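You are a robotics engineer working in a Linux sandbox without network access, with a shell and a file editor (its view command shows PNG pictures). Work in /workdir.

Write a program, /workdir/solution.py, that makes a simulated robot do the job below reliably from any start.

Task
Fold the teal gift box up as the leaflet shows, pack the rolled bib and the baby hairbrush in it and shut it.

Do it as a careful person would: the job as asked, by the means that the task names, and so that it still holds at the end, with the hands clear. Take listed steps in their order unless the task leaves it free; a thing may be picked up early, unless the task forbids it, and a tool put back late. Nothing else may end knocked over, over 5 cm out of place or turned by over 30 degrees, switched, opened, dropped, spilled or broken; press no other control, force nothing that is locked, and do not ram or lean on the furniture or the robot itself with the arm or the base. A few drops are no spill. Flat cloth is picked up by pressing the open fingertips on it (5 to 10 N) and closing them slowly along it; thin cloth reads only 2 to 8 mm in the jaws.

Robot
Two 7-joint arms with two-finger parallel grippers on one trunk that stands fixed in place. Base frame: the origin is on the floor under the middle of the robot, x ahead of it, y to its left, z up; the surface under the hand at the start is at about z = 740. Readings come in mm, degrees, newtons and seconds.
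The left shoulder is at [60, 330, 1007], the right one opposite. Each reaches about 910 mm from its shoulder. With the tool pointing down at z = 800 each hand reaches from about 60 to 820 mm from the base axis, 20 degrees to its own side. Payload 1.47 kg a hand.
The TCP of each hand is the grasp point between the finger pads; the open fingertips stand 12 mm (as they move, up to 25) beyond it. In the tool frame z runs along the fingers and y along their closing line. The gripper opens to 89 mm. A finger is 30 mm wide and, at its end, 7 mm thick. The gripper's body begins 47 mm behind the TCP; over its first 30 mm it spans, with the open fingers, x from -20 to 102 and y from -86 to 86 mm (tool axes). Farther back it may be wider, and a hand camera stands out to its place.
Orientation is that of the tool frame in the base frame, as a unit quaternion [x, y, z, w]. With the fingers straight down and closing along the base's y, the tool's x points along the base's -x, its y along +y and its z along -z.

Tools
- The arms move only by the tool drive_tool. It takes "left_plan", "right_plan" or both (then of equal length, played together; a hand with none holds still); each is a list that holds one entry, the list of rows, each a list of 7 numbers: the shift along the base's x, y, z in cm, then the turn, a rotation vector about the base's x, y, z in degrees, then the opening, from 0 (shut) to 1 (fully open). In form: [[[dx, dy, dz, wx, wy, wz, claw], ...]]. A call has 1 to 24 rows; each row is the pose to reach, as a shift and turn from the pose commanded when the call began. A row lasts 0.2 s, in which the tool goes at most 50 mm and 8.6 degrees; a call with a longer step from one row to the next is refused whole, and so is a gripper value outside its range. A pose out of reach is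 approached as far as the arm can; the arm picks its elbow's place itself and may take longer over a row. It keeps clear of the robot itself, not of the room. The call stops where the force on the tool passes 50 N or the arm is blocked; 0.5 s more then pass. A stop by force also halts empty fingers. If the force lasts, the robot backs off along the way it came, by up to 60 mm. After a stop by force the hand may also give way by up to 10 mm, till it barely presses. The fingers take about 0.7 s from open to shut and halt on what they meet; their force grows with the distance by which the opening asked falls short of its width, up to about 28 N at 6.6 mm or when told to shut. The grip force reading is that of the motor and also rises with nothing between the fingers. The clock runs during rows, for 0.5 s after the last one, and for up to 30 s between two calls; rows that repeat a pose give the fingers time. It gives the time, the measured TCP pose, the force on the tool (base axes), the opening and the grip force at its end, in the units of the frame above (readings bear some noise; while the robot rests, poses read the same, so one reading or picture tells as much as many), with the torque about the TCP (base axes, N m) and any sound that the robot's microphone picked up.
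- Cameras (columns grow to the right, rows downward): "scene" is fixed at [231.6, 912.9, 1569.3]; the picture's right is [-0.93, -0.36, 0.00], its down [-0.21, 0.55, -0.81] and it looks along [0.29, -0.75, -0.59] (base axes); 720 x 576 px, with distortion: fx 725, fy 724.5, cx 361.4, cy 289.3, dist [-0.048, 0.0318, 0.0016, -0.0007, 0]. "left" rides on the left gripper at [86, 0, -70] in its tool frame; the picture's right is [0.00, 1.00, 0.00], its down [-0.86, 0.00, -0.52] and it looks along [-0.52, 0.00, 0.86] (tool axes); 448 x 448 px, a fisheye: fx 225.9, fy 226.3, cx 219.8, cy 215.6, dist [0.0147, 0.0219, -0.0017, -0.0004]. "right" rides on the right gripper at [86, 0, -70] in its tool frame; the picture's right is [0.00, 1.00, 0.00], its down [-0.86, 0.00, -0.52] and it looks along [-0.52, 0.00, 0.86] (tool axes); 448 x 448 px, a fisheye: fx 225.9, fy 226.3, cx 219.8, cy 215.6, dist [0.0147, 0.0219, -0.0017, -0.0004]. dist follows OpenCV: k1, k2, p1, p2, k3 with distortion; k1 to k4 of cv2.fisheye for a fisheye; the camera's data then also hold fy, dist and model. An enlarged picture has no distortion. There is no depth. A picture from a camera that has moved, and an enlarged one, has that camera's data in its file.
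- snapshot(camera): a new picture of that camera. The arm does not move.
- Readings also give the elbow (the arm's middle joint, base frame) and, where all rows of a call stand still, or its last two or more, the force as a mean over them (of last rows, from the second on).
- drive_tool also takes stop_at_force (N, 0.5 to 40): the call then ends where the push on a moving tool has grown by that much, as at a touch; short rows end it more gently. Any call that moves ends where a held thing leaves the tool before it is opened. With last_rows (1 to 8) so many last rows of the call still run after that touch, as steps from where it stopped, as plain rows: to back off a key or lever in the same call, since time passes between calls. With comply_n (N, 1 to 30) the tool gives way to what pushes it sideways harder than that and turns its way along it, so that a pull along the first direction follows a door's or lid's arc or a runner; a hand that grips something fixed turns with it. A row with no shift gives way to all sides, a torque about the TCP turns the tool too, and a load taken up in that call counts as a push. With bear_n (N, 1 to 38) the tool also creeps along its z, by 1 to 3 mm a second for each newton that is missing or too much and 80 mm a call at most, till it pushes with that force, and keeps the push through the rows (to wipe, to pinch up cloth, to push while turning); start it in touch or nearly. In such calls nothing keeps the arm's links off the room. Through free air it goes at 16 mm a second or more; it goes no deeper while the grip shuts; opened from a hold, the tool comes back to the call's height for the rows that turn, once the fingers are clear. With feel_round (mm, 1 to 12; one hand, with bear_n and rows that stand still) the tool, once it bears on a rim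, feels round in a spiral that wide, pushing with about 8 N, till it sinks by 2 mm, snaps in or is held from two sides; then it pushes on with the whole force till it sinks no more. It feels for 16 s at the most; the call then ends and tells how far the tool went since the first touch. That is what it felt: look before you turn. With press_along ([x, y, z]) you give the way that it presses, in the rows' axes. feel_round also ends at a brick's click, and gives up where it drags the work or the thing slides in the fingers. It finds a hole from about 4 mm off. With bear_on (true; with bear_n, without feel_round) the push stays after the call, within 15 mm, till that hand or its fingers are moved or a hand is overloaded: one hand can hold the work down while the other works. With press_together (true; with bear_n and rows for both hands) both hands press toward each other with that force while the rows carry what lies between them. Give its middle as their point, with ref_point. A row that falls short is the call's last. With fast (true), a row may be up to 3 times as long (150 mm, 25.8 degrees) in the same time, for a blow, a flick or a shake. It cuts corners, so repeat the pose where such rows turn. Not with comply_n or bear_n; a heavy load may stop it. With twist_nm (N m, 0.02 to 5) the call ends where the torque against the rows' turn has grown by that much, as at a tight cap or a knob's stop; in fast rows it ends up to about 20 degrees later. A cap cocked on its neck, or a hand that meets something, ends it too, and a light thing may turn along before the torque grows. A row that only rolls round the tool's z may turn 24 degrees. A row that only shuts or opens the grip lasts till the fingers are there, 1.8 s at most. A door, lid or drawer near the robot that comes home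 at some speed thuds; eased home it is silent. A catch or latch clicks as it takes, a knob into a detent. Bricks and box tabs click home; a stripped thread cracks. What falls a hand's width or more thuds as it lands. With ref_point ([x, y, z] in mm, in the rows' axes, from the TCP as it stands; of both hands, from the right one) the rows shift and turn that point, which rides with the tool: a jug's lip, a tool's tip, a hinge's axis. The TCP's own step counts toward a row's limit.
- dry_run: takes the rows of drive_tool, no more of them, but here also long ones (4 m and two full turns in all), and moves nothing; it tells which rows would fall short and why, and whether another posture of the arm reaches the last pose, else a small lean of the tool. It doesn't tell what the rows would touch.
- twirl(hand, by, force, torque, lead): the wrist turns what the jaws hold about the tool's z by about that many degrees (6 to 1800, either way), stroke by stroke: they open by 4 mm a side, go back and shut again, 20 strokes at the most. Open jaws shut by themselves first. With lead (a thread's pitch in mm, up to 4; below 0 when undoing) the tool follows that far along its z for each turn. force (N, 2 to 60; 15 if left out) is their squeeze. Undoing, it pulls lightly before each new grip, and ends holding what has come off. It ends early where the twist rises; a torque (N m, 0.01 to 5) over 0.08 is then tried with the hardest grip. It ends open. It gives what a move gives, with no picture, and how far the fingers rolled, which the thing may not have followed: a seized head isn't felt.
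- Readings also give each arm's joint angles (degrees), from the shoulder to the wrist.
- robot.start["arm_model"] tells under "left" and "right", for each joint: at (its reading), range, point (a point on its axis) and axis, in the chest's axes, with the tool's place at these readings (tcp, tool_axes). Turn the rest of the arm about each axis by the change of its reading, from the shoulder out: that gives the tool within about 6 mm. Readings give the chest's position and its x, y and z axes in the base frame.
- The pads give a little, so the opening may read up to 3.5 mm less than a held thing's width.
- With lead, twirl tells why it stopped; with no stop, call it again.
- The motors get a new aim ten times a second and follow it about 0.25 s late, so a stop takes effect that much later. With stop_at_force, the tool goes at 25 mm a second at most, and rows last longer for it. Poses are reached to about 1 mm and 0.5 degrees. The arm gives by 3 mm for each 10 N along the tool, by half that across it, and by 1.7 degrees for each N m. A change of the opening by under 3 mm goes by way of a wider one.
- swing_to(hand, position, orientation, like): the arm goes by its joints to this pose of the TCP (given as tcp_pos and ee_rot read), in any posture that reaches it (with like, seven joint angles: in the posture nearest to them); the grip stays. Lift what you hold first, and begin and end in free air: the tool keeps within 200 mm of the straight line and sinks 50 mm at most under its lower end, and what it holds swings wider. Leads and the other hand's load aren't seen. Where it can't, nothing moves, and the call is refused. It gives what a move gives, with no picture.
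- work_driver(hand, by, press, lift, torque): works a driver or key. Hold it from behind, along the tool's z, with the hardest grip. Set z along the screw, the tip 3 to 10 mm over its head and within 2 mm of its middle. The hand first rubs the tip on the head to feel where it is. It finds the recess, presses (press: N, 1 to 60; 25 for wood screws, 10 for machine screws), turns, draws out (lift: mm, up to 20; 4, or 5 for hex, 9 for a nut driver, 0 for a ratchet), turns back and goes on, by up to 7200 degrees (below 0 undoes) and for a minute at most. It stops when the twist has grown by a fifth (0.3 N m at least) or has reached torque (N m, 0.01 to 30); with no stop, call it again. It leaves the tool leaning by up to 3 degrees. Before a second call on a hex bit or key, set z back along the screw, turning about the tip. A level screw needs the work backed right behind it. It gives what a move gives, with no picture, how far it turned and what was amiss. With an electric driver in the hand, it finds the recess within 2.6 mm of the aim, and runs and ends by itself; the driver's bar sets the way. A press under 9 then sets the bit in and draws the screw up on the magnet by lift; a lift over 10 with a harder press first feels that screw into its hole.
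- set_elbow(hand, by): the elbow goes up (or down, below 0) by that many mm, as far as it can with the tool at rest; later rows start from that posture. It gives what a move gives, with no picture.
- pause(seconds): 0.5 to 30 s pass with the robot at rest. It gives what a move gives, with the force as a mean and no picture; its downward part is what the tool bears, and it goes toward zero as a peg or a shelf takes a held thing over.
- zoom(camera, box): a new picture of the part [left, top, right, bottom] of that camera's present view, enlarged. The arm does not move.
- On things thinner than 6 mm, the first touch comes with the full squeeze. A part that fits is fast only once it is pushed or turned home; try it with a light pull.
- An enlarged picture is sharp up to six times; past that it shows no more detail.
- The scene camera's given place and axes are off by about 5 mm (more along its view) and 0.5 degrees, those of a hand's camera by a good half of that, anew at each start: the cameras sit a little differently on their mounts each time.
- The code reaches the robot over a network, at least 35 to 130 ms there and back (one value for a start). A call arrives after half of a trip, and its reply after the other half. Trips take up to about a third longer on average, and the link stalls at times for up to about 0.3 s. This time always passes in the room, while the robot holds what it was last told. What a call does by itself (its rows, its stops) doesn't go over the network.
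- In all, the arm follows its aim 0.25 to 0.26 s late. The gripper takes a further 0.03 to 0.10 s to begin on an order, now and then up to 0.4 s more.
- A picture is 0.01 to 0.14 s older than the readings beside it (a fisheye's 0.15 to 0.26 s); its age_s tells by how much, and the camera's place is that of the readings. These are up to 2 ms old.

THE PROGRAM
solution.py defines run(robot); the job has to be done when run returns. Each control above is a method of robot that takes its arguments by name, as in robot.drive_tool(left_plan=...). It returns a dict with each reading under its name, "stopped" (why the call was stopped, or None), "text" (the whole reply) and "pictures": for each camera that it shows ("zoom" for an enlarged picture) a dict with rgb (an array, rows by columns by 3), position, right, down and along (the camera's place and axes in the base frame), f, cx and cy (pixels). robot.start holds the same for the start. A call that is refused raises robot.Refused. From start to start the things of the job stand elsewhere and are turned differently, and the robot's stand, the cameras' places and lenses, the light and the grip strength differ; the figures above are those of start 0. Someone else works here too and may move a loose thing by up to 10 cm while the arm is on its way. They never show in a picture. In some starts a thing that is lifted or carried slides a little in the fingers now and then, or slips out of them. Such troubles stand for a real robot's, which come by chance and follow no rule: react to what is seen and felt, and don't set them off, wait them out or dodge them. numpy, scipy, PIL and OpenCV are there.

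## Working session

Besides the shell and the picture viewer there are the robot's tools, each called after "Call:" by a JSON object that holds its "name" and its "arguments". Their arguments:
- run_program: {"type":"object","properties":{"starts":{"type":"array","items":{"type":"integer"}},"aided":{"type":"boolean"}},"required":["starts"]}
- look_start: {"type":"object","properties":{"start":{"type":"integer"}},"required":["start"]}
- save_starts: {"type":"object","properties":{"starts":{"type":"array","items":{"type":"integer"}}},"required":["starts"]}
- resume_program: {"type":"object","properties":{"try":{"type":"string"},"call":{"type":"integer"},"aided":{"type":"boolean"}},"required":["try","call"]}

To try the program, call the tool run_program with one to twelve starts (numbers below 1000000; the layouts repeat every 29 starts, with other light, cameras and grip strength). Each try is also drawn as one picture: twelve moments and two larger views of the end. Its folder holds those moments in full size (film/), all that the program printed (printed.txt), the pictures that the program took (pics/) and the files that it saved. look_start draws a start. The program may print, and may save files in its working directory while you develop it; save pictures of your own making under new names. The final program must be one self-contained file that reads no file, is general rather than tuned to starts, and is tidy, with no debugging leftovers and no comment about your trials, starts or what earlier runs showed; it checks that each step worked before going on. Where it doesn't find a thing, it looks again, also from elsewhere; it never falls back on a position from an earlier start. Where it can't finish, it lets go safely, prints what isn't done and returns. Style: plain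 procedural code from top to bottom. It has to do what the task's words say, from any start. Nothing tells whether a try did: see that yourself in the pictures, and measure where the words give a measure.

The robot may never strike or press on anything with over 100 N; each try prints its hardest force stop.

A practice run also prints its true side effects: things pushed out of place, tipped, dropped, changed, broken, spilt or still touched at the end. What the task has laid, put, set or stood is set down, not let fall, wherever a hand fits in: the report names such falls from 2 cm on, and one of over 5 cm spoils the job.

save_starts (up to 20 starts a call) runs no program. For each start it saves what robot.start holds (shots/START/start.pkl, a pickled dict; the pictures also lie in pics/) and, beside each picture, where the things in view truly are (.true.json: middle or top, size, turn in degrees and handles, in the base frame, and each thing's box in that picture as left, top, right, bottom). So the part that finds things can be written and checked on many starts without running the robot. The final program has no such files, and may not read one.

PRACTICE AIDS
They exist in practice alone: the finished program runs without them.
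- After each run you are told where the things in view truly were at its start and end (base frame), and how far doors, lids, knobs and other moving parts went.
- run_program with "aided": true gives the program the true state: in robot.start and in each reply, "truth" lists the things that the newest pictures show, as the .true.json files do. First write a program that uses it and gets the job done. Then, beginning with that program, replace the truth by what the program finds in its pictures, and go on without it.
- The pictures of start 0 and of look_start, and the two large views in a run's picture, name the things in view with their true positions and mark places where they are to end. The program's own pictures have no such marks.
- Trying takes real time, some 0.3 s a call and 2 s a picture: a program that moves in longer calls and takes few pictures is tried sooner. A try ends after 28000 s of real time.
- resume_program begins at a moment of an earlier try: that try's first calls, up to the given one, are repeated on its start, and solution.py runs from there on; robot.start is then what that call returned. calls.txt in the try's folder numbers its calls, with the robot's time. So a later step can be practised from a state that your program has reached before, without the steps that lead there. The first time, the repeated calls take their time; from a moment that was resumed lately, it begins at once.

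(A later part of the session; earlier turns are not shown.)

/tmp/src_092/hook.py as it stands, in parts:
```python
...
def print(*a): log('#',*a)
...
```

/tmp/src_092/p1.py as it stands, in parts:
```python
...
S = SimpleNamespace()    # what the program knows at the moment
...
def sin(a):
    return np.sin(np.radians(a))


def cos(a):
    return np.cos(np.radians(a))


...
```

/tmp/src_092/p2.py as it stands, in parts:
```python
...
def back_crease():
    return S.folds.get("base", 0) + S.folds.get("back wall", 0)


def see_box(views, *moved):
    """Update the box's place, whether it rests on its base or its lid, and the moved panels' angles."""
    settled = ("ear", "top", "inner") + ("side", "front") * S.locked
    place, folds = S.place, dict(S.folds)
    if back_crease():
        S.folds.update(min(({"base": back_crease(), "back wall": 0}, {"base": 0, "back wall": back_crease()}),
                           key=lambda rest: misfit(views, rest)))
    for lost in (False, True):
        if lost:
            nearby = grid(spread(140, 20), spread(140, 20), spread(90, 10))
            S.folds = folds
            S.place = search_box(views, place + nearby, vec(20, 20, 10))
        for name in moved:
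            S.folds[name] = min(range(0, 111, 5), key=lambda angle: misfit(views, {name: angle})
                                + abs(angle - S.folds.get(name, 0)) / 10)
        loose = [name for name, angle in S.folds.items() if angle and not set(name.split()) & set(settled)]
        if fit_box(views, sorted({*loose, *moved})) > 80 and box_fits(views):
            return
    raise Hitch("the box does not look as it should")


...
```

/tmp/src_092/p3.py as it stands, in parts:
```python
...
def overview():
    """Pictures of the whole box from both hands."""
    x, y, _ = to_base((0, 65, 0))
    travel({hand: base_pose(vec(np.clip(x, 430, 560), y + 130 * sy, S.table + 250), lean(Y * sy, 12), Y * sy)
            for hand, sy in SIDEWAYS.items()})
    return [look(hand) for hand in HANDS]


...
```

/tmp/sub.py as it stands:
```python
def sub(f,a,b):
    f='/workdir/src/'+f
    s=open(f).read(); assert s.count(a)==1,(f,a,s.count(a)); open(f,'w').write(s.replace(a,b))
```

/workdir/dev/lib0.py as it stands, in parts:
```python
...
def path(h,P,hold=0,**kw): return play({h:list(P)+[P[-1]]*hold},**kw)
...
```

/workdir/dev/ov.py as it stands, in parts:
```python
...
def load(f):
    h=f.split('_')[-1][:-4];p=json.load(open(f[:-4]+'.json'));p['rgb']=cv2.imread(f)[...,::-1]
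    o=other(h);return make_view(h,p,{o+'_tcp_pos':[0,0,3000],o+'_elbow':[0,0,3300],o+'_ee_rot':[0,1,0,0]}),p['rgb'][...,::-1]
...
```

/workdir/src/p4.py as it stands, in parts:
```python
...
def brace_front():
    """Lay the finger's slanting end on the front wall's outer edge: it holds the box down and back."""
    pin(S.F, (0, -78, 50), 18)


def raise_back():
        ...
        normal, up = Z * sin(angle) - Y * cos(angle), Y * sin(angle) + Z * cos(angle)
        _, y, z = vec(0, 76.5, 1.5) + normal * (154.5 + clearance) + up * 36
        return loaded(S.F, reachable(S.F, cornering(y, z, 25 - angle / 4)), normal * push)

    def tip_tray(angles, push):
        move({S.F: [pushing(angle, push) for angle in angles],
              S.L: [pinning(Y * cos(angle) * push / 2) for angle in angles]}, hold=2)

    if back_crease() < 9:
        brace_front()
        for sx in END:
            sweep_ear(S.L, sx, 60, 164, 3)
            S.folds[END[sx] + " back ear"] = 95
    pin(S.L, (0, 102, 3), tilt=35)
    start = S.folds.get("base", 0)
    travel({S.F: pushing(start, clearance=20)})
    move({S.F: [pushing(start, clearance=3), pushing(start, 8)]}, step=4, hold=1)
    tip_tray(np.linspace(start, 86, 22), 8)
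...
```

View /workdir/tmp/a.png

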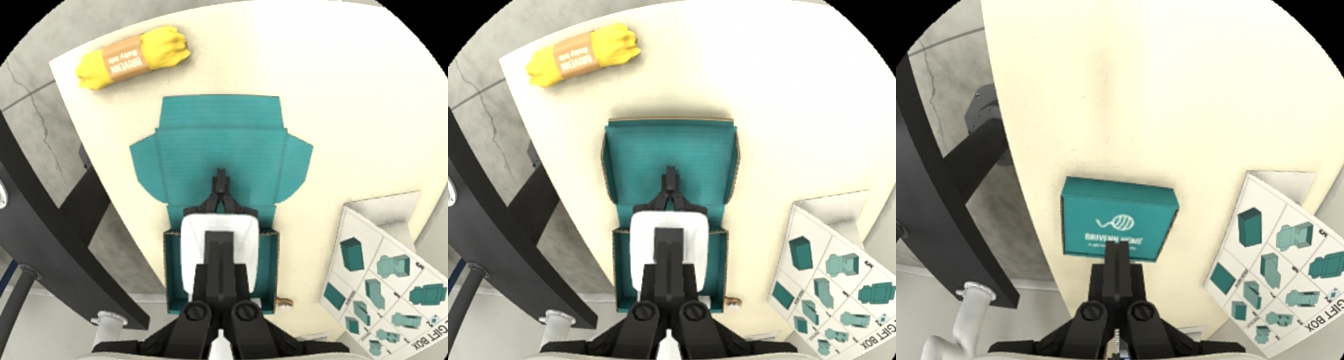

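```bash
cd /workdir; grep -h "see(fold_panel).* nw=" runs/06[1489]*/log.txt runs/070*/log.txt runs/09[0-2]*/log.txt | sed -E 's/.* n([0-9]+) mis.*/\1/' | sort -n | tr '\n' ' '; echo; echo all lowest:; grep -H "see(" runs/06[1489]*/log.txt runs/070*/log.txt | sed -E 's/runs\/([^/]*).*see\((\w+)\) t([0-9]+).* n([0-9]+) mis ([^e]*).*/\4 \1 \2 \3 \5/' | sort -n | head -12; sed -n '/^def outline_pixels/,/^def look/p' src/p2.py
```

```text
126 126 152 154 168 168 168 172 176 180 182 182 182 184 190 192 194 196 200 200 202 202 204 204 206 210 214 214 216 216 220 222 222 222 224 226 228 232 232 232 238 240 252 
all lowest:
126 069_start5 fold_panel 481 32/1306 
138 069_start5 fold_panel 454 9/1407 
152 061_start12 arrange 40 646/3816 321/4098 
152 061_start15 fold_panel 397 8/1314 
154 064_start27 fold_panel 458 3/1285 
156 069_start12 arrange 44 583/3830 312/4063 
160 069_start0 fold_panel 354 3/1491 
166 064_start17 raise_back 467 0/3520 
166 069_start0 pin 394 0/3458 
168 064_start17 lock_front 305 8/1993 
168 064_start17 pin 412 0/3314 
168 068_start19 fold_panel 380 12/1402 
def outline_pixels(signal, teal, bright):
    """Where teal meets something light, to a fraction of a pixel."""
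    block = np.ones((7, 7), np.uint8)
    high, low = cv2.dilate(signal, block), cv2.erode(signal, block)
    inside = (signal > (high + low) / 2).astype(np.uint8)
    border = inside > cv2.erode(inside, cv2.getStructuringElement(cv2.MORPH_CROSS, (3, 3)))
    for shown in (teal, bright):
        border &= cv2.dilate((shown > .9).astype(np.uint8), block[:5, :5]) > 0
    slope = np.stack(np.gradient(signal)[::-1], -1)[border]
    shift = ((high + low) / 2 - signal)[border, None] * slope / ((slope ** 2).sum(1, keepdims=True) + 1e-6)
    return (np.argwhere(border)[:, ::-1] + shift)[np.linalg.norm(shift, axis=1) < 1.5]


def look(hand):
```

```bash
cd /workdir; python3 - <<'E'
import sys; sys.path.insert(0,'/tmp')
from sub import sub
sub('p2.py','sorted({*loose, *moved})) > 80','sorted({*loose, *moved})) > 50')
sub('p4.py','''    if back_crease() < 9:
        brace_front()''','''    if S.failures:
        see_box(overview(), "base", "back wall")
    if back_crease() < 9:
        brace_front()''')
E
python3 - <<'E'
import glob,pickle,re,numpy as np
from types import SimpleNamespace
seen={}
for d in sorted(glob.glob('/workdir/runs/06[1489]_*')+glob.glob('/workdir/runs/070_*')):
    try: t,st,_=pickle.load(open(d+'/state10.pkl','rb'))
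    except Exception as e: continue
    seen[int(d.split('start')[1])]=st
for k,st in sorted(seen.items()):
    p=st['place'];side=st['side'];c,s=np.cos(np.radians(p[2])),np.sin(np.radians(p[2]))
    w=np.array([p[0]-s*side*75,p[1]+c*side*75,740+428]);sh=np.array([60,-330*side,1007])
    print(k,side,p.round(0),'F reach %.0f'%np.linalg.norm(w-sh),end=' | ')
E
echo > src/e.py; ./b.sh
```

```text
0 1 [ 552. -129.   -0.] F reach 587 | 1 1 [567. -38.   1.] F reach 645 | 2 1 [ 566. -185.    3.] F reach 572 | 3 -1 [564.  56.  -2.] F reach 632 | 4 1 [567.  -9.  -6.] F reach 669 | 5 1 [570. -60.   1.] F reach 636 | 6 1 [578. -57.   2.] F reach 643 | 7 1 [499. -57.  -2.] F reach 585 | 8 1 [562. -39.   2.] F reach 639 | 9 1 [498. -27.  -2.] F reach 603 | 10 1 [ 588. -128.    1.] F reach 616 | 11 1 [ 586. -107.    1.] F reach 624 | 12 1 [527. -16.   9.] F reach 619 | 13 1 [563. -73.  -4.] F reach 627 | 14 1 [ 553. -182.    0.] F reach 564 | 15 -1 [559.  25.  -1.] F reach 646 | 16 1 [ 572. -111.    6.] F reach 605 | 17 1 [ 570. -169.    2.] F reach 583 | 18 1 [580. -77.   1.] F reach 635 | 19 1 [562.  -2.  -5.] F reach 668 | 20 -1 [580. 109.  -6.] F reach 613 | 21 1 [571. -98.  -3.] F reach 621 | 22 1 [545. -86.  -9.] F reach 611 | 23 1 [ 510. -118.    5.] F reach 552 | 24 -1 [565.  68.  -3.] F reach 624 | 25 1 [516.  16. -12.] F reach 652 | 26 1 [ 512. -106.    2.] F reach 563 | 27 1 [559.  52.  -9.] F reach 703 | 28 1 [534. -49.   2.] F reach 612 | 07:39:45
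```

Call:
{"name": "run_program", "arguments": {"starts": [2,14,10,5,3,20,7,23,25,4], "aided": true}}

```text
start 2: the program ran to its end; ended at 670 s after 368 calls; force stops 0; side effects: none; picture: runs/093_start2/film.png
truly, at the start (base frame, mm): teal gift box middle [585.0, -206.0, 741.0], turned 8.0 degrees; rolled bib middle [553.0, 214.0, 753.0], turned -14.0 degrees; teal gift box inside top [585.0, -205.0, 743.0], turned 8.0 degrees; baby hairbrush middle [472.0, -466.0, 752.0], turned 35.0 degrees; teal gift box left front ear middle [478.0, -326.0, 741.0], turned to -0.0 degrees (shut 90.0, open 0.0); thumb nut middle [475.0, -610.0, 748.0], turned 90.0 degrees; teal gift box left lid wing middle [444.0, -20.0, 741.0], turned to 0.0 degrees (shut 90.0, open 0.0); teal gift box inner wall middle [609.0, -367.0, 741.0], turned to -0.0 degrees (shut 90.0, open 0.0); teal gift box wall top middle [604.0, -338.0, 741.0], turned to -0.0 degrees (shut 90.0, open 0.0); teal gift box lid middle [555.0, -7.0, 741.0], turned to 0.0 degrees (shut 90.0, open 0.0); teal gift box lid flap middle [541.0, 85.0, 741.0], turned to 0.0 degrees (shut 90.0, open 0.0); teal gift box front wall middle [600.0, -308.0, 741.0], turned to -0.0 degrees (shut 90.0, open 0.0); teal gift box left back ear middle [448.0, -123.0, 741.0], turned to 0.0 degrees (shut 90.0, open 0.0); thumb nut middle [475.0, -672.0, 748.0], turned 90.0 degrees; teal gift box back wall middle [570.0, -104.0, 741.0], turned to -0.0 degrees (shut 90.0, open 0.0); teal gift box left side middle [463.0, -224.0, 741.0], turned to 0.0 degrees (shut 90.0, open 0.0)
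truly, at the end (base frame, mm): teal gift box wall top middle [571.0, -258.0, 795.0], turned to 88.3 degrees (shut 90.0, open 0.0); teal gift box lid middle [569.0, -178.0, 794.0], turned to 92.3 degrees (shut 90.0, open 0.0); teal gift box lid flap middle [571.0, -250.0, 772.0], turned to 86.6 degrees (shut 90.0, open 0.0); teal gift box inner wall middle [571.0, -254.0, 769.0], turned to 91.8 degrees (shut 90.0, open 0.0); teal gift box front wall middle [571.0, -261.0, 768.0], turned to 89.5 degrees (shut 90.0, open 0.0); teal gift box left lid wing middle [477.0, -184.0, 774.0], turned to 89.8 degrees (shut 90.0, open 0.0); teal gift box left side middle [472.0, -187.0, 768.0], turned to 89.3 degrees (shut 90.0, open 0.0); teal gift box back wall middle [566.0, -107.0, 768.0], turned to 88.0 degrees (shut 90.0, open 0.0); teal gift box right side middle [666.0, -181.0, 768.0], turned to 89.3 degrees (shut 90.0, open 0.0); leaflet middle [895.0, -204.0, 873.0], turned -105.0 degrees; plain roller middle [630.0, -618.0, 760.0], turned -90.0 degrees; thumb nut middle [475.0, -610.0, 748.0], turned 90.0 degrees
truly, parts that move: teal gift box left front ear turns from 90 (shut) to 0 (open) degrees: -0 at the start, -17.1 to 141.4 on the way, 89.6 at the end; teal gift box left lid wing turns from 90 (shut) to 0 (open) degrees: 0 at the start, 0 to 159 on the way, 89.8 at the end; teal gift box inner wall turns from 90 (shut) to 0 (open) degrees: -0 at the start, -0 to 107.4 on the way, 91.8 at the end; teal gift box wall top turns from 90 (shut) to 0 (open) degrees: -0 at the start, -0.1 to 155.1 on the way, 88.3 at the end; teal gift box lid turns from 90 (shut) to 0 (open) degrees: 0 at the start, -1.1 to 92.3 on the way, 92.3 at the end; teal gift box lid flap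 turns from 90 (shut) to 0 (open) degrees: 0 at the start, -0.1 to 110.4 on the way, 86.6 at the end; teal gift box front wall turns from 90 (shut) to 0 (open) degrees: -0 at the start, -0 to 90.5 on the way, 89.5 at the end; teal gift box left back ear turns from 90 (shut) to 0 (open) degrees: 0 at the start, -17.1 to 164.2 on the way, 92.9 at the end

start 14: the program ran to its end; ended at 661 s after 368 calls; force stops 0; side effects: none; picture: runs/093_start14/film.png
truly, at the start (base frame, mm): teal gift box middle [543.0, -193.0, 741.0], turned 4.0 degrees; rolled bib middle [587.0, 212.0, 753.0], turned 160.0 degrees; teal gift box inside top [543.0, -192.0, 743.0], turned 4.0 degrees; baby hairbrush middle [697.0, -507.0, 752.0], turned -55.0 degrees; teal gift box inner wall middle [553.0, -356.0, 741.0], turned to -0.0 degrees (shut 90.0, open 0.0); teal gift box wall top middle [551.0, -326.0, 741.0], turned to -0.0 degrees (shut 90.0, open 0.0); teal gift box front wall middle [549.0, -296.0, 741.0], turned to -0.0 degrees (shut 90.0, open 0.0); teal gift box left front ear middle [427.0, -304.0, 741.0], turned to -0.0 degrees (shut 90.0, open 0.0); teal gift box left side middle [420.0, -201.0, 741.0], turned to 0.0 degrees (shut 90.0, open 0.0); teal gift box lid flap middle [524.0, 101.0, 741.0], turned to 0.0 degrees (shut 90.0, open 0.0); teal gift box left lid wing middle [418.0, 4.0, 741.0], turned to 0.0 degrees (shut 90.0, open 0.0); teal gift box right front ear middle [672.0, -288.0, 741.0], turned to -0.0 degrees (shut 90.0, open 0.0); teal gift box lid middle [530.0, 8.0, 741.0], turned to 0.0 degrees (shut 90.0, open 0.0); thumb nut middle [475.0, -610.0, 748.0], turned 90.0 degrees; teal gift box left back ear middle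 [414.0, -99.0, 741.0], turned to 0.0 degrees (shut 90.0, open 0.0); teal gift box back wall middle [536.0, -90.0, 741.0], turned to -0.0 degrees (shut 90.0, open 0.0)
truly, at the end (base frame, mm): teal gift box wall top middle [558.0, -256.0, 795.0], turned to 87.8 degrees (shut 90.0, open 0.0); teal gift box lid middle [558.0, -175.0, 794.0], turned to 92.2 degrees (shut 90.0, open 0.0); teal gift box lid flap middle [558.0, -248.0, 772.0], turned to 86.4 degrees (shut 90.0, open 0.0); teal gift box inner wall middle [558.0, -252.0, 769.0], turned to 92.5 degrees (shut 90.0, open 0.0); teal gift box front wall middle [559.0, -259.0, 768.0], turned to 89.5 degrees (shut 90.0, open 0.0); teal gift box left side middle [461.0, -183.0, 768.0], turned to 89.3 degrees (shut 90.0, open 0.0); teal gift box right side middle [654.0, -181.0, 768.0], turned to 89.3 degrees (shut 90.0, open 0.0); teal gift box back wall middle [557.0, -105.0, 768.0], turned to 87.9 degrees (shut 90.0, open 0.0); leaflet middle [922.0, -175.0, 873.0], turned -82.0 degrees
truly, parts that move: teal gift box inner wall turns from 90 (shut) to 0 (open) degrees: -0 at the start, -0 to 108.2 on the way, 92.5 at the end; teal gift box wall top turns from 90 (shut) to 0 (open) degrees: -0 at the start, -0.1 to 152 on the way, 87.8 at the end; teal gift box front wall turns from 90 (shut) to 0 (open) degrees: -0 at the start, -0 to 90.5 on the way, 89.5 at the end; teal gift box left front ear turns from 90 (shut) to 0 (open) degrees: -0 at the start, -17.9 to 141 on the way, 89.6 at the end; teal gift box left side turns from 90 (shut) to 0 (open) degrees: 0 at the start, 0 to 142.7 on the way, 89.3 at the end; teal gift box lid flap turns from 90 (shut) to 0 (open) degrees: 0 at the start, -0.1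 to 111.3 on the way, 86.4 at the end; teal gift box left lid wing turns from 90 (shut) to 0 (open) degrees: 0 at the start, 0 to 162.1 on the way, 89.1 at the end; teal gift box right front ear turns from 90 (shut) to 0 (open) degrees: -0 at the start, -13.6 to 143.9 on the way, 89.6 at the end

start 10: the program ran to its end; ended at 672 s after 374 calls; force stops 0; side effects: none; picture: runs/093_start10/film.png
truly, at the start (base frame, mm): teal gift box middle [603.0, -116.0, 741.0], turned 7.0 degrees; rolled bib middle [618.0, 305.0, 753.0], turned -53.0 degrees; teal gift box inside top [603.0, -115.0, 743.0], turned 7.0 degrees; baby hairbrush middle [623.0, -414.0, 752.0], turned 166.0 degrees; teal gift box left lid wing middle [466.0, 73.0, 741.0], turned to 0.0 degrees (shut 90.0, open 0.0); teal gift box lid middle [578.0, 83.0, 741.0], turned to 0.0 degrees (shut 90.0, open 0.0); teal gift box lid flap middle [567.0, 176.0, 741.0], turned to 0.0 degrees (shut 90.0, open 0.0); teal gift box left back ear middle [468.0, -30.0, 741.0], turned to 0.0 degrees (shut 90.0, open 0.0); teal gift box back wall middle [590.0, -14.0, 741.0], turned to -0.0 degrees (shut 90.0, open 0.0); teal gift box right lid wing middle [689.0, 100.0, 741.0], turned to 0.0 degrees (shut 90.0, open 0.0); thumb nut middle [475.0, -622.0, 748.0], turned 90.0 degrees; thumb nut middle [475.0, -684.0, 748.0], turned 90.0 degrees; teal gift box left side middle [481.0, -132.0, 741.0], turned to 0.0 degrees (shut 90.0, open 0.0); teal gift box right back ear middle [712.0, 1.0, 741.0], turned to 0.0 degrees (shut 90.0, open 0.0); thumb nut middle [475.0, -560.0, 748.0], turned 90.0 degrees; thumb nut middle [475.0, -746.0, 748.0], turned 90.0 degrees
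truly, at the end (base frame, mm): teal gift box middle [588.0, -130.0, 741.0], turned 1.0 degrees; teal gift box wall top middle [590.0, -203.0, 795.0], turned to 89.1 degrees (shut 90.0, open 0.0); teal gift box lid middle [588.0, -123.0, 794.0], turned to 92.5 degrees (shut 90.0, open 0.0); teal gift box lid flap middle [589.0, -195.0, 772.0], turned to 86.1 degrees (shut 90.0, open 0.0); teal gift box inner wall middle [589.0, -200.0, 769.0], turned to 91.3 degrees (shut 90.0, open 0.0); teal gift box front wall middle [590.0, -207.0, 768.0], turned to 89.5 degrees (shut 90.0, open 0.0); teal gift box left lid wing middle [496.0, -128.0, 774.0], turned to 89.9 degrees (shut 90.0, open 0.0); teal gift box left side middle [491.0, -132.0, 768.0], turned to 89.3 degrees (shut 90.0, open 0.0); teal gift box back wall middle [586.0, -52.0, 768.0], turned to 87.8 degrees (shut 90.0, open 0.0); teal gift box right side middle [685.0, -127.0, 768.0], turned to 89.3 degrees (shut 90.0, open 0.0); leaflet middle [864.0, -19.0, 873.0], turned -85.0 degrees
truly, parts that move: teal gift box left lid wing turns from 90 (shut) to 0 (open) degrees: 0 at the start, 0 to 158.8 on the way, 89.9 at the end; teal gift box lid turns from 90 (shut) to 0 (open) degrees: 0 at the start, -0.5 to 92.5 on the way, 92.5 at the end; teal gift box lid flap turns from 90 (shut) to 0 (open) degrees: 0 at the start, 0 to 108.6 on the way, 86.1 at the end; teal gift box left back ear turns from 90 (shut) to 0 (open) degrees: 0 at the start, -17.1 to 163 on the way, 90.8 at the end; teal gift box back wall turns from 90 (shut) to 0 (open) degrees: -0 at the start, -0 to 90.6 on the way, 87.8 at the end; teal gift box right lid wing turns from 90 (shut) to 0 (open) degrees: 0 at the start, 0 to 169.3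 on the way, 96.5 at the end; teal gift box left side turns from 90 (shut) to 0 (open) degrees: 0 at the start, 0 to 142.4 on the way, 89.3 at the end; teal gift box right back ear turns from 90 (shut) to 0 (open) degrees: 0 at the start, -12.7 to 164.5 on the way, 91.1 at the end

start 5: the program ran to its end; ended at 769 s after 440 calls; force stops 0; side effects: none; picture: runs/093_start5/film.png
truly, at the start (base frame, mm): teal gift box middle [625.0, -52.0, 741.0], turned 22.0 degrees; rolled bib middle [850.0, 233.0, 753.0], turned 38.0 degrees; teal gift box inside top [624.0, -51.0, 743.0], turned 22.0 degrees; baby hairbrush middle [832.0, -454.0, 752.0], turned -1.0 degrees; thumb nut middle [575.0, -634.0, 748.0], turned 90.0 degrees; thumb nut middle [575.0, -572.0, 748.0], turned 90.0 degrees; thumb nut middle [575.0, -696.0, 748.0], turned 90.0 degrees; thumb nut middle [575.0, -510.0, 748.0], turned 90.0 degrees; guide rail middle [538.0, -930.0, 748.0], turned -90.0 degrees
truly, at the end (base frame, mm): teal gift box wall top middle [574.0, -133.0, 795.0], turned to 88.7 degrees (shut 90.0, open 0.0); teal gift box lid middle [572.0, -52.0, 794.0], turned to 92.5 degrees (shut 90.0, open 0.0); teal gift box lid flap middle [573.0, -125.0, 772.0], turned to 86.5 degrees (shut 90.0, open 0.0); teal gift box inner wall middle [574.0, -129.0, 769.0], turned to 91.3 degrees (shut 90.0, open 0.0); teal gift box front wall middle [574.0, -136.0, 768.0], turned to 89.5 degrees (shut 90.0, open 0.0); teal gift box left side middle [475.0, -61.0, 768.0], turned to 89.3 degrees (shut 90.0, open 0.0); teal gift box back wall middle [570.0, 18.0, 768.0], turned to 87.8 degrees (shut 90.0, open 0.0); teal gift box right side middle [669.0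, -57.0, 768.0], turned to 89.3 degrees (shut 90.0, open 0.0)
truly, parts that move: teal gift box lid flap turns from 90 (shut) to 0 (open) degrees: 0 at the start, -0.1 to 110.3 on the way, 86.5 at the end; teal gift box left front ear turns from 90 (shut) to 0 (open) degrees: -0 at the start, -17.3 to 144 on the way, 89.6 at the end; teal gift box lid turns from 90 (shut) to 0 (open) degrees: -0 at the start, -0.4 to 92.6 on the way, 92.5 at the end; teal gift box left lid wing turns from 90 (shut) to 0 (open) degrees: 0 at the start, -0.8 to 161 on the way, 89.8 at the end; teal gift box left side turns from 90 (shut) to 0 (open) degrees: 0 at the start, -0.4 to 142.4 on the way, 89.3 at the end; teal gift box right lid wing turns from 90 (shut) to 0 (open) degrees: 0 at the start, 0 to 164.2 on the way, 94 at the end; teal gift box wall top turns from 90 (shut) to 0 (open) degrees: -0 at the start, -0.2 to 154.8 on the way, 88.7 at the end; teal gift box front wall turns from 90 (shut) to 0 (open) degrees: -0 at the start, -0 to 90.5 on the way, 89.5 at the end

start 3: the program ran to its end; ended at 640 s after 354 calls; force stops 0; side effects: none; picture: runs/093_start3/film.png
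truly, at the start (base frame, mm): teal gift box middle [564.0, 55.0, 741.0], turned 178.0 degrees; rolled bib middle [492.0, 309.0, 753.0], turned 27.0 degrees; teal gift box inside top [564.0, 54.0, 743.0], turned 178.0 degrees; baby hairbrush middle [577.0, -348.0, 752.0], turned 0.0 degrees; teal gift box right lid wing middle [445.0, -145.0, 741.0], turned to 0.0 degrees (shut 90.0, open 0.0); teal gift box right back ear middle [438.0, -43.0, 741.0], turned to 0.0 degrees (shut 90.0, open 0.0); teal gift box lid middle [557.0, -146.0, 741.0], turned to 0.0 degrees (shut 90.0, open 0.0); teal gift box back wall middle [561.0, -48.0, 741.0], turned to -0.0 degrees (shut 90.0, open 0.0); teal gift box lid flap middle [553.0, -239.0, 741.0], turned to 0.0 degrees (shut 90.0, open 0.0); teal gift box right front ear middle [445.0, 162.0, 741.0], turned to -0.0 degrees (shut 90.0, open 0.0); teal gift box right side middle [441.0, 60.0, 741.0], turned to 0.0 degrees (shut 90.0, open 0.0); teal gift box front wall middle [568.0, 159.0, 741.0], turned to -0.0 degrees (shut 90.0, open 0.0); teal gift box wall top middle [569.0, 188.0, 741.0], turned to -0.0 degrees (shut 90.0, open 0.0); teal gift box left lid wing middle [669.0, -153.0, 741.0], turned to 0.0 degrees (shut 90.0, open 0.0); teal gift box inner wall middle [571.0, 218.0, 741.0], turned to -0.0 degrees (shut 90.0, open 0.0); teal gift box left back ear middle [684.0, -52.0, 741.0], turned to 0.0 degrees (shut 90.0, open 0.0)
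truly, at the end (base frame, mm): teal gift box wall top middle [565.0, 127.0, 795.0], turned to 86.9 degrees (shut 90.0, open 0.0); teal gift box lid middle [561.0, 47.0, 794.0], turned to 92.4 degrees (shut 90.0, open 0.0); teal gift box lid flap middle [564.0, 119.0, 771.0], turned to 86.8 degrees (shut 90.0, open 0.0); teal gift box inner wall middle [565.0, 124.0, 769.0], turned to 93.0 degrees (shut 90.0, open 0.0); teal gift box front wall middle [565.0, 130.0, 768.0], turned to 89.5 degrees (shut 90.0, open 0.0); teal gift box right lid wing middle [469.0, 54.0, 774.0], turned to 89.6 degrees (shut 90.0, open 0.0); teal gift box right side middle [465.0, 58.0, 768.0], turned to 89.4 degrees (shut 90.0, open 0.0); teal gift box back wall middle [558.0, -24.0, 768.0], turned to 88.1 degrees (shut 90.0, open 0.0); teal gift box left side middle [658.0, 49.0, 768.0], turned to 89.4 degrees (shut 90.0, open 0.0); teal gift box right back ear middle [491.0, -16.0, 768.0], turned to 91.8 degrees (shut 90.0, open 0.0); leaflet middle [875.0, 50.0, 873.0], turned -94.0 degrees
truly, parts that move: teal gift box right lid wing turns from 90 (shut) to 0 (open) degrees: 0 at the start, 0 to 161.3 on the way, 89.6 at the end; teal gift box right back ear turns from 90 (shut) to 0 (open) degrees: 0 at the start, -16.6 to 160.2 on the way, 91.8 at the end; teal gift box lid turns from 90 (shut) to 0 (open) degrees: 0 at the start, -0.4 to 92.4 on the way, 92.4 at the end; teal gift box back wall turns from 90 (shut) to 0 (open) degrees: -0 at the start, -0.2 to 90.5 on the way, 88.1 at the end; teal gift box lid flap turns from 90 (shut) to 0 (open) degrees: 0 at the start, 0 to 112 on the way, 86.8 at the end; teal gift box right front ear turns from 90 (shut) to 0 (open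) degrees: -0 at the start, -16.6 to 144.1 on the way, 89.6 at the end; teal gift box right side turns from 90 (shut) to 0 (open) degrees: 0 at the start, 0 to 142.2 on the way, 89.4 at the end; teal gift box front wall turns from 90 (shut) to 0 (open) degrees: -0 at the start, -0 to 90.5 on the way, 89.5 at the end

start 20: the program ran to its end; ended at 678 s after 374 calls; force stops 0; side effects: none; picture: runs/093_start20/film.png
truly, at the start (base frame, mm): teal gift box middle [616.0, 114.0, 741.0], turned 166.0 degrees; rolled bib middle [632.0, 421.0, 753.0], turned 106.0 degrees; teal gift box inside top [616.0, 113.0, 743.0], turned 166.0 degrees; baby hairbrush middle [633.0, -307.0, 752.0], turned -141.0 degrees; teal gift box right front ear middle [521.0, 243.0, 741.0], turned to -0.0 degrees (shut 90.0, open 0.0); teal gift box right side middle [497.0, 143.0, 741.0], turned to 0.0 degrees (shut 90.0, open 0.0); teal gift box right lid wing middle [459.0, -58.0, 741.0], turned to 0.0 degrees (shut 90.0, open 0.0); teal gift box right back ear middle [473.0, 44.0, 741.0], turned to 0.0 degrees (shut 90.0, open 0.0); teal gift box front wall middle [641.0, 215.0, 741.0], turned to -0.0 degrees (shut 90.0, open 0.0); teal gift box wall top middle [648.0, 244.0, 741.0], turned to -0.0 degrees (shut 90.0, open 0.0); teal gift box inner wall middle [655.0, 272.0, 741.0], turned to -0.0 degrees (shut 90.0, open 0.0); teal gift box lid flap middle [547.0, -172.0, 741.0], turned to 0.0 degrees (shut 90.0, open 0.0); teal gift box lid middle [569.0, -81.0, 741.0], turned to 0.0 degrees (shut 90.0, open 0.0); teal gift box back wall middle [592.0, 14.0, 741.0], turned to -0.0 degrees (shut 90.0, open 0.0); teal gift box left front ear middle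 [760.0, 185.0, 741.0], turned to -0.0 degrees (shut 90.0, open 0.0); teal gift box left lid wing middle [677.0, -111.0, 741.0], turned to 0.0 degrees (shut 90.0, open 0.0)
truly, at the end (base frame, mm): teal gift box middle [566.0, 110.0, 741.0], turned 177.0 degrees; teal gift box wall top middle [570.0, 183.0, 795.0], turned to 89.0 degrees (shut 90.0, open 0.0); teal gift box lid middle [566.0, 103.0, 795.0], turned to 91.9 degrees (shut 90.0, open 0.0); teal gift box lid flap middle [570.0, 175.0, 772.0], turned to 87.2 degrees (shut 90.0, open 0.0); teal gift box inner wall middle [570.0, 179.0, 769.0], turned to 90.9 degrees (shut 90.0, open 0.0); teal gift box front wall middle [571.0, 186.0, 768.0], turned to 89.5 degrees (shut 90.0, open 0.0); teal gift box right lid wing middle [474.0, 111.0, 774.0], turned to 90.0 degrees (shut 90.0, open 0.0); teal gift box right side middle [469.0, 115.0, 768.0], turned to 89.3 degrees (shut 90.0, open 0.0); teal gift box back wall middle [562.0, 32.0, 768.0], turned to 88.1 degrees (shut 90.0, open 0.0); teal gift box left side middle [663.0, 104.0, 768.0], turned to 89.3 degrees (shut 90.0, open 0.0); thumb nut middle [525.0, -410.0, 748.0], turned 90.0 degrees; plain roller middle [680.0, -419.0, 760.0], turned -90.0 degrees; leaflet middle [967.0, -5.0, 873.0], turned -97.0 degrees
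truly, parts that move: teal gift box right front ear turns from 90 (shut) to 0 (open) degrees: -0 at the start, -17.7 to 142.1 on the way, 89.6 at the end; teal gift box right side turns from 90 (shut) to 0 (open) degrees: 0 at the start, 0 to 142.6 on the way, 89.3 at the end; teal gift box right lid wing turns from 90 (shut) to 0 (open) degrees: 0 at the start, 0 to 162 on the way, 90 at the end; teal gift box right back ear turns from 90 (shut) to 0 (open) degrees: 0 at the start, -17.6 to 165.5 on the way, 93.4 at the end; teal gift box front wall turns from 90 (shut) to 0 (open) degrees: -0 at the start, -0 to 90.5 on the way, 89.5 at the end; teal gift box wall top turns from 90 (shut) to 0 (open) degrees: -0 at the start, -0.1 to 154.5 on the way, 89 at the end; teal gift box inner wall turns from 90 (shut) to 0 (open) degrees: -0 at the start, -0 to 108.3 on the way, 90.9 at the end; teal gift box lid flap turns from 90 (shut) to 0 (open) degrees: 0 at the start, -0.1 to 110.8 on the way, 87.2 at the end

start 7: the program ran to its end; ended at 666 s after 373 calls; force stops 0; side effects: none; picture: runs/093_start7/film.png
truly, at the start (base frame, mm): teal gift box middle [470.0, -46.0, 741.0], turned -22.0 degrees; rolled bib middle [552.0, 326.0, 753.0], turned 173.0 degrees; teal gift box inside top [470.0, -44.0, 743.0], turned -22.0 degrees; baby hairbrush middle [686.0, -206.0, 752.0], turned -120.0 degrees; teal gift box left lid wing middle [442.0, 186.0, 741.0], turned to 0.0 degrees (shut 90.0, open 0.0); teal gift box lid flap middle [580.0, 227.0, 741.0], turned to 0.0 degrees (shut 90.0, open 0.0); teal gift box lid middle [545.0, 141.0, 741.0], turned to 0.0 degrees (shut 90.0, open 0.0); teal gift box inner wall middle [409.0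, -196.0, 741.0], turned to -0.0 degrees (shut 90.0, open 0.0); teal gift box wall top middle [420.0, -169.0, 741.0], turned to -0.0 degrees (shut 90.0, open 0.0); teal gift box left back ear middle [394.0, 95.0, 741.0], turned to 0.0 degrees (shut 90.0, open 0.0); teal gift box front wall middle [431.0, -142.0, 741.0], turned to -0.0 degrees (shut 90.0, open 0.0); teal gift box back wall middle [508.0, 50.0, 741.0], turned to -0.0 degrees (shut 90.0, open 0.0); teal gift box right front ear middle [545.0, -187.0, 741.0], turned to -0.0 degrees (shut 90.0, open 0.0); teal gift box left front ear middle [317.0, -95.0, 741.0], turned to -0.0 degrees (shut 90.0, open 0.0); teal gift box right lid wing middle [650.0, 102.0, 741.0], turned to 0.0 degrees (shut 90.0, open 0.0); teal gift box right side middle [584.0, -92.0, 741.0], turned to 0.0 degrees (shut 90.0, open 0.0)
truly, at the end (base frame, mm): teal gift box wall top middle [497.0, -130.0, 795.0], turned to 89.6 degrees (shut 90.0, open 0.0); teal gift box lid middle [500.0, -50.0, 794.0], turned to 92.2 degrees (shut 90.0, open 0.0); teal gift box lid flap middle [497.0, -122.0, 772.0], turned to 86.8 degrees (shut 90.0, open 0.0); teal gift box inner wall middle [497.0, -127.0, 768.0], turned to 90.4 degrees (shut 90.0, open 0.0); teal gift box front wall middle [497.0, -134.0, 768.0], turned to 89.5 degrees (shut 90.0, open 0.0); teal gift box right side middle [596.0, -61.0, 768.0], turned to 89.3 degrees (shut 90.0, open 0.0); teal gift box left side middle [403.0, -53.0, 768.0], turned to 89.3 degrees (shut 90.0, open 0.0); teal gift box back wall middle [503.0, 21.0, 768.0], turned to 87.9 degrees (shut 90.0, open 0.0); leaflet middle [860.0, 33.0, 873.0], turned -89.0 degrees; thumb nut middle [425.0, -460.0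, 748.0], turned 90.0 degrees; plain roller middle [580.0, -468.0, 760.0], turned -90.0 degrees
truly, parts that move: teal gift box left lid wing turns from 90 (shut) to 0 (open) degrees: 0 at the start, 0 to 161.9 on the way, 89.5 at the end; teal gift box lid flap turns from 90 (shut) to 0 (open) degrees: 0 at the start, -0.1 to 107.9 on the way, 86.8 at the end; teal gift box lid turns from 90 (shut) to 0 (open) degrees: 0 at the start, -0.4 to 92.2 on the way, 92.2 at the end; teal gift box inner wall turns from 90 (shut) to 0 (open) degrees: -0 at the start, -0 to 109.1 on the way, 90.4 at the end; teal gift box wall top turns from 90 (shut) to 0 (open) degrees: -0 at the start, -0.1 to 153.9 on the way, 89.6 at the end; teal gift box left back ear turns from 90 (shut) to 0 (open) degrees: 0 at the start, -14.9 to 162.2 on the way, 92.3 at the end; teal gift box front wall turns from 90 (shut) to 0 (open) degrees: -0 at the start, -0 to 90.5 on the way, 89.5 at the end; teal gift box back wall turns from 90 (shut) to 0 (open) degrees: -0 at the start, -0.3 to 90.6 on the way, 87.9 at the end

start 23: the program ran to its end; ended at 711 s after 380 calls; force stops 1, the hardest at 50 N; side effects: none; picture: runs/093_start23/film.png
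truly, at the start (base frame, mm): teal gift box middle [489.0, -84.0, 741.0], turned 35.0 degrees; rolled bib middle [538.0, 310.0, 753.0], turned -129.0 degrees; teal gift box inside top [488.0, -83.0, 743.0], turned 35.0 degrees; baby hairbrush middle [694.0, -291.0, 752.0], turned 69.0 degrees; teal gift box right lid wing middle [462.0, 148.0, 741.0], turned to 0.0 degrees (shut 90.0, open 0.0); thumb nut middle [425.0, -634.0, 748.0], turned 90.0 degrees; thumb nut middle [425.0, -572.0, 748.0], turned 90.0 degrees; teal gift box lid middle [373.0, 80.0, 741.0], turned to -0.0 degrees (shut 90.0, open 0.0); thumb nut middle [425.0, -696.0, 748.0], turned 90.0 degrees; teal gift box right back ear middle [530.0, 71.0, 741.0], turned to 0.0 degrees (shut 90.0, open 0.0); teal gift box lid flap middle [319.0, 157.0, 741.0], turned to 0.0 degrees (shut 90.0, open 0.0); thumb nut middle [425.0, -510.0, 748.0], turned 90.0 degrees; teal gift box back wall middle [429.0, 0.0, 741.0], turned to -0.0 degrees (shut 90.0, open 0.0); teal gift box left lid wing middle [279.0, 18.0, 741.0], turned to 0.0 degrees (shut 90.0, open 0.0); teal gift box right side middle [589.0, -13.0, 741.0], turned to 0.0 degrees (shut 90.0, open 0.0); plain roller middle [580.0, -638.0, 760.0], turned -90.0 degrees
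truly, at the end (base frame, mm): teal gift box wall top middle [530.0, -192.0, 795.0], turned to 88.8 degrees (shut 90.0, open 0.0); teal gift box lid middle [520.0, -112.0, 794.0], turned to 92.6 degrees (shut 90.0, open 0.0); teal gift box lid flap middle [529.0, -184.0, 771.0], turned to 86.1 degrees (shut 90.0, open 0.0); teal gift box inner wall middle [530.0, -188.0, 769.0], turned to 91.6 degrees (shut 90.0, open 0.0); teal gift box front wall middle [530.0, -195.0, 768.0], turned to 89.5 degrees (shut 90.0, open 0.0); teal gift box left lid wing middle [429.0, -126.0, 773.0], turned to 89.7 degrees (shut 90.0, open 0.0); teal gift box left side middle [425.0, -131.0, 768.0], turned to 89.4 degrees (shut 90.0, open 0.0); teal gift box back wall middle [512.0, -42.0, 768.0], turned to 88.1 degrees (shut 90.0, open 0.0); teal gift box right side middle [617.0, -107.0, 768.0], turned to 89.4 degrees (shut 90.0, open 0.0); leaflet middle [866.0, 49.0, 873.0], turned -80.0 degrees; plain roller middle [580.0, -518.0, 760.0], turned -90.0 degrees; thumb nut middle [425.0, -510.0, 748.0], turned 90.0 degrees
truly, parts that move: teal gift box right lid wing turns from 90 (shut) to 0 (open) degrees: 0 at the start, 0 to 168.9 on the way, 96.8 at the end; teal gift box lid turns from 90 (shut) to 0 (open) degrees: -0 at the start, -1 to 92.6 on the way, 92.6 at the end; teal gift box right back ear turns from 90 (shut) to 0 (open) degrees: 0 at the start, -14 to 159.2 on the way, 91.1 at the end; teal gift box lid flap turns from 90 (shut) to 0 (open) degrees: 0 at the start, 0 to 111 on the way, 86.1 at the end; teal gift box back wall turns from 90 (shut) to 0 (open) degrees: -0 at the start, -0 to 90.5 on the way, 88.1 at the end; teal gift box left lid wing turns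 from 90 (shut) to 0 (open) degrees: 0 at the start, 0 to 160 on the way, 89.7 at the end; teal gift box right side turns from 90 (shut) to 0 (open) degrees: 0 at the start, 0 to 141.4 on the way, 89.4 at the end; teal gift box left front ear turns from 90 (shut) to 0 (open) degrees: -0 at the start, -18.5 to 140.2 on the way, 89.6 at the end

start 25: the program ran to its end; ended at 656 s after 356 calls; force stops 0; side effects: none; picture: runs/093_start25/film.png
truly, at the start (base frame, mm): teal gift box middle [514.0, 16.0, 741.0], turned -12.0 degrees; rolled bib middle [665.0, 386.0, 753.0], turned -18.0 degrees; teal gift box inside top [514.0, 17.0, 743.0], turned -12.0 degrees; baby hairbrush middle [700.0, -317.0, 752.0], turned 134.0 degrees; thumb nut middle [475.0, -596.0, 748.0], turned 90.0 degrees; thumb nut middle [475.0, -534.0, 748.0], turned 90.0 degrees; guide rail middle [438.0, -830.0, 748.0], turned -90.0 degrees; guide rail middle [496.0, -830.0, 748.0], turned -90.0 degrees; brake roller middle [630.0, -598.0, 760.0], turned -90.0 degrees; thumb nut middle [475.0, -472.0, 748.0], turned 90.0 degrees; plain roller middle [630.0, -538.0, 760.0], turned -90.0 degrees; roller rest middle [630.0, -510.0, 745.0], turned -90.0 degrees; plain roller middle [630.0, -478.0, 760.0], turned -90.0 degrees; roller frame middle [635.0, -830.0, 770.0], turned -90.0 degrees; thumb nut middle [475.0, -410.0, 748.0], turned 90.0 degrees; plain roller middle [630.0, -418.0, 760.0], turned -90.0 degrees
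truly, at the end (base frame, mm): teal gift box wall top middle [501.0, -57.0, 795.0], turned to 90.1 degrees (shut 90.0, open 0.0); teal gift box lid middle [517.0, 22.0, 794.0], turned to 92.8 degrees (shut 90.0, open 0.0); teal gift box lid flap middle [503.0, -49.0, 771.0], turned to 86.4 degrees (shut 90.0, open 0.0); teal gift box inner wall middle [502.0, -53.0, 768.0], turned to 89.6 degrees (shut 90.0, open 0.0); teal gift box front wall middle [500.0, -60.0, 768.0], turned to 89.5 degrees (shut 90.0, open 0.0); teal gift box right side middle [611.0, -5.0, 768.0], turned to 89.4 degrees (shut 90.0, open 0.0); teal gift box back wall middle [532.0, 91.0, 768.0], turned to 87.9 degrees (shut 90.0, open 0.0); teal gift box left side middle [421.0, 35.0, 768.0], turned to 89.4 degrees (shut 90.0, open 0.0); thumb nut middle [475.0, -410.0, 748.0], turned 90.0 degrees
truly, parts that move: teal gift box left lid wing turns from 90 (shut) to 0 (open) degrees: 0 at the start, 0 to 162.5 on the way, 90 at the end; teal gift box lid turns from 90 (shut) to 0 (open) degrees: 0 at the start, -0.2 to 92.8 on the way, 92.8 at the end; teal gift box inner wall turns from 90 (shut) to 0 (open) degrees: -0 at the start, -0 to 108.3 on the way, 89.6 at the end; teal gift box left back ear turns from 90 (shut) to 0 (open) degrees: 0 at the start, -21.5 to 166 on the way, 91.4 at the end; teal gift box lid flap turns from 90 (shut) to 0 (open) degrees: 0 at the start, 0 to 107.9 on the way, 86.4 at the end; teal gift box wall top turns from 90 (shut) to 0 (open) degrees: -0 at the start, -0 to 154.3 on the way, 90.1 at the end; teal gift box back wall turns from 90 (shut) to 0 (open) degrees: -0 at the start, -0 to 90.6 on the way, 87.9 at the end; teal gift box front wall turns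 from 90 (shut) to 0 (open) degrees: -0 at the start, -0 to 90.5 on the way, 89.5 at the end

start 4: the program ran to its end; ended at 721 s after 384 calls; force stops 0; side effects: none; picture: runs/093_start4/film.png
truly, at the start (base frame, mm): teal gift box middle [600.0, -15.0, 741.0], turned -15.0 degrees; rolled bib middle [565.0, 309.0, 753.0], turned -150.0 degrees; teal gift box inside top [600.0, -14.0, 743.0], turned -15.0 degrees; baby hairbrush middle [537.0, -326.0, 752.0], turned 98.0 degrees; teal gift box inner wall middle [557.0, -172.0, 741.0], turned to -0.0 degrees (shut 90.0, open 0.0); teal gift box wall top middle [564.0, -144.0, 741.0], turned to -0.0 degrees (shut 90.0, open 0.0); teal gift box left front ear middle [454.0, -81.0, 741.0], turned to -0.0 degrees (shut 90.0, open 0.0); teal gift box front wall middle [572.0, -115.0, 741.0], turned to -0.0 degrees (shut 90.0, open 0.0); teal gift box left back ear middle [509.0, 116.0, 741.0], turned to 0.0 degrees (shut 90.0, open 0.0); thumb nut middle [525.0, -460.0, 748.0], turned 90.0 degrees; teal gift box left side middle [481.0, 18.0, 741.0], turned to 0.0 degrees (shut 90.0, open 0.0); teal gift box left lid wing middle [546.0, 212.0, 741.0], turned to 0.0 degrees (shut 90.0, open 0.0); thumb nut middle [525.0, -522.0, 748.0], turned 90.0 degrees; teal gift box right front ear middle [691.0, -147.0, 741.0], turned to -0.0 degrees (shut 90.0, open 0.0); teal gift box back wall middle [627.0, 84.0, 741.0], turned to -0.0 degrees (shut 90.0, open 0.0); teal gift box lid middle [654.0, 179.0, 741.0], turned to 0.0 degrees (shut 90.0, open 0.0)
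truly, at the end (base frame, mm): teal gift box wall top middle [558.0, -84.0, 795.0], turned to 89.1 degrees (shut 90.0, open 0.0); teal gift box lid middle [566.0, -4.0, 794.0], turned to 92.0 degrees (shut 90.0, open 0.0); teal gift box lid flap middle [559.0, -76.0, 772.0], turned to 87.3 degrees (shut 90.0, open 0.0); teal gift box inner wall middle [558.0, -81.0, 769.0], turned to 90.7 degrees (shut 90.0, open 0.0); teal gift box front wall middle [558.0, -87.0, 768.0], turned to 89.5 degrees (shut 90.0, open 0.0); teal gift box left lid wing middle [474.0, 1.0, 774.0], turned to 89.6 degrees (shut 90.0, open 0.0); teal gift box right side middle [661.0, -20.0, 768.0], turned to 89.3 degrees (shut 90.0, open 0.0); teal gift box left side middle [469.0, -2.0, 768.0], turned to 89.3 degrees (shut 90.0, open 0.0); teal gift box back wall middle [573.0, 66.0, 768.0], turned to 88.0 degrees (shut 90.0, open 0.0); teal gift box left back ear middle [505.0, 67.0, 768.0], turned to 91.9 degrees (shut 90.0, open 0.0)
truly, parts that move: teal gift box inner wall turns from 90 (shut) to 0 (open) degrees: -0 at the start, -0 to 108.5 on the way, 90.7 at the end; teal gift box wall top turns from 90 (shut) to 0 (open) degrees: -0 at the start, -0.1 to 153.6 on the way, 89.1 at the end; teal gift box left front ear turns from 90 (shut) to 0 (open) degrees: -0 at the start, -19.2 to 143.1 on the way, 89.6 at the end; teal gift box front wall turns from 90 (shut) to 0 (open) degrees: -0 at the start, -0 to 90.5 on the way, 89.5 at the end; teal gift box left back ear turns from 90 (shut) to 0 (open) degrees: 0 at the start, -19.1 to 161.5 on the way, 91.9 at the end; teal gift box left side turns from 90 (shut) to 0 (open) degrees: 0 at the start, 0 to 143.1 on the way, 89.3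 at the end; teal gift box left lid wing turns from 90 (shut) to 0 (open) degrees: 0 at the start, 0 to 157.8 on the way, 89.6 at the end; teal gift box right front ear turns from 90 (shut) to 0 (open) degrees: -0 at the start, -10.3 to 142.5 on the way, 89.6 at the end
```

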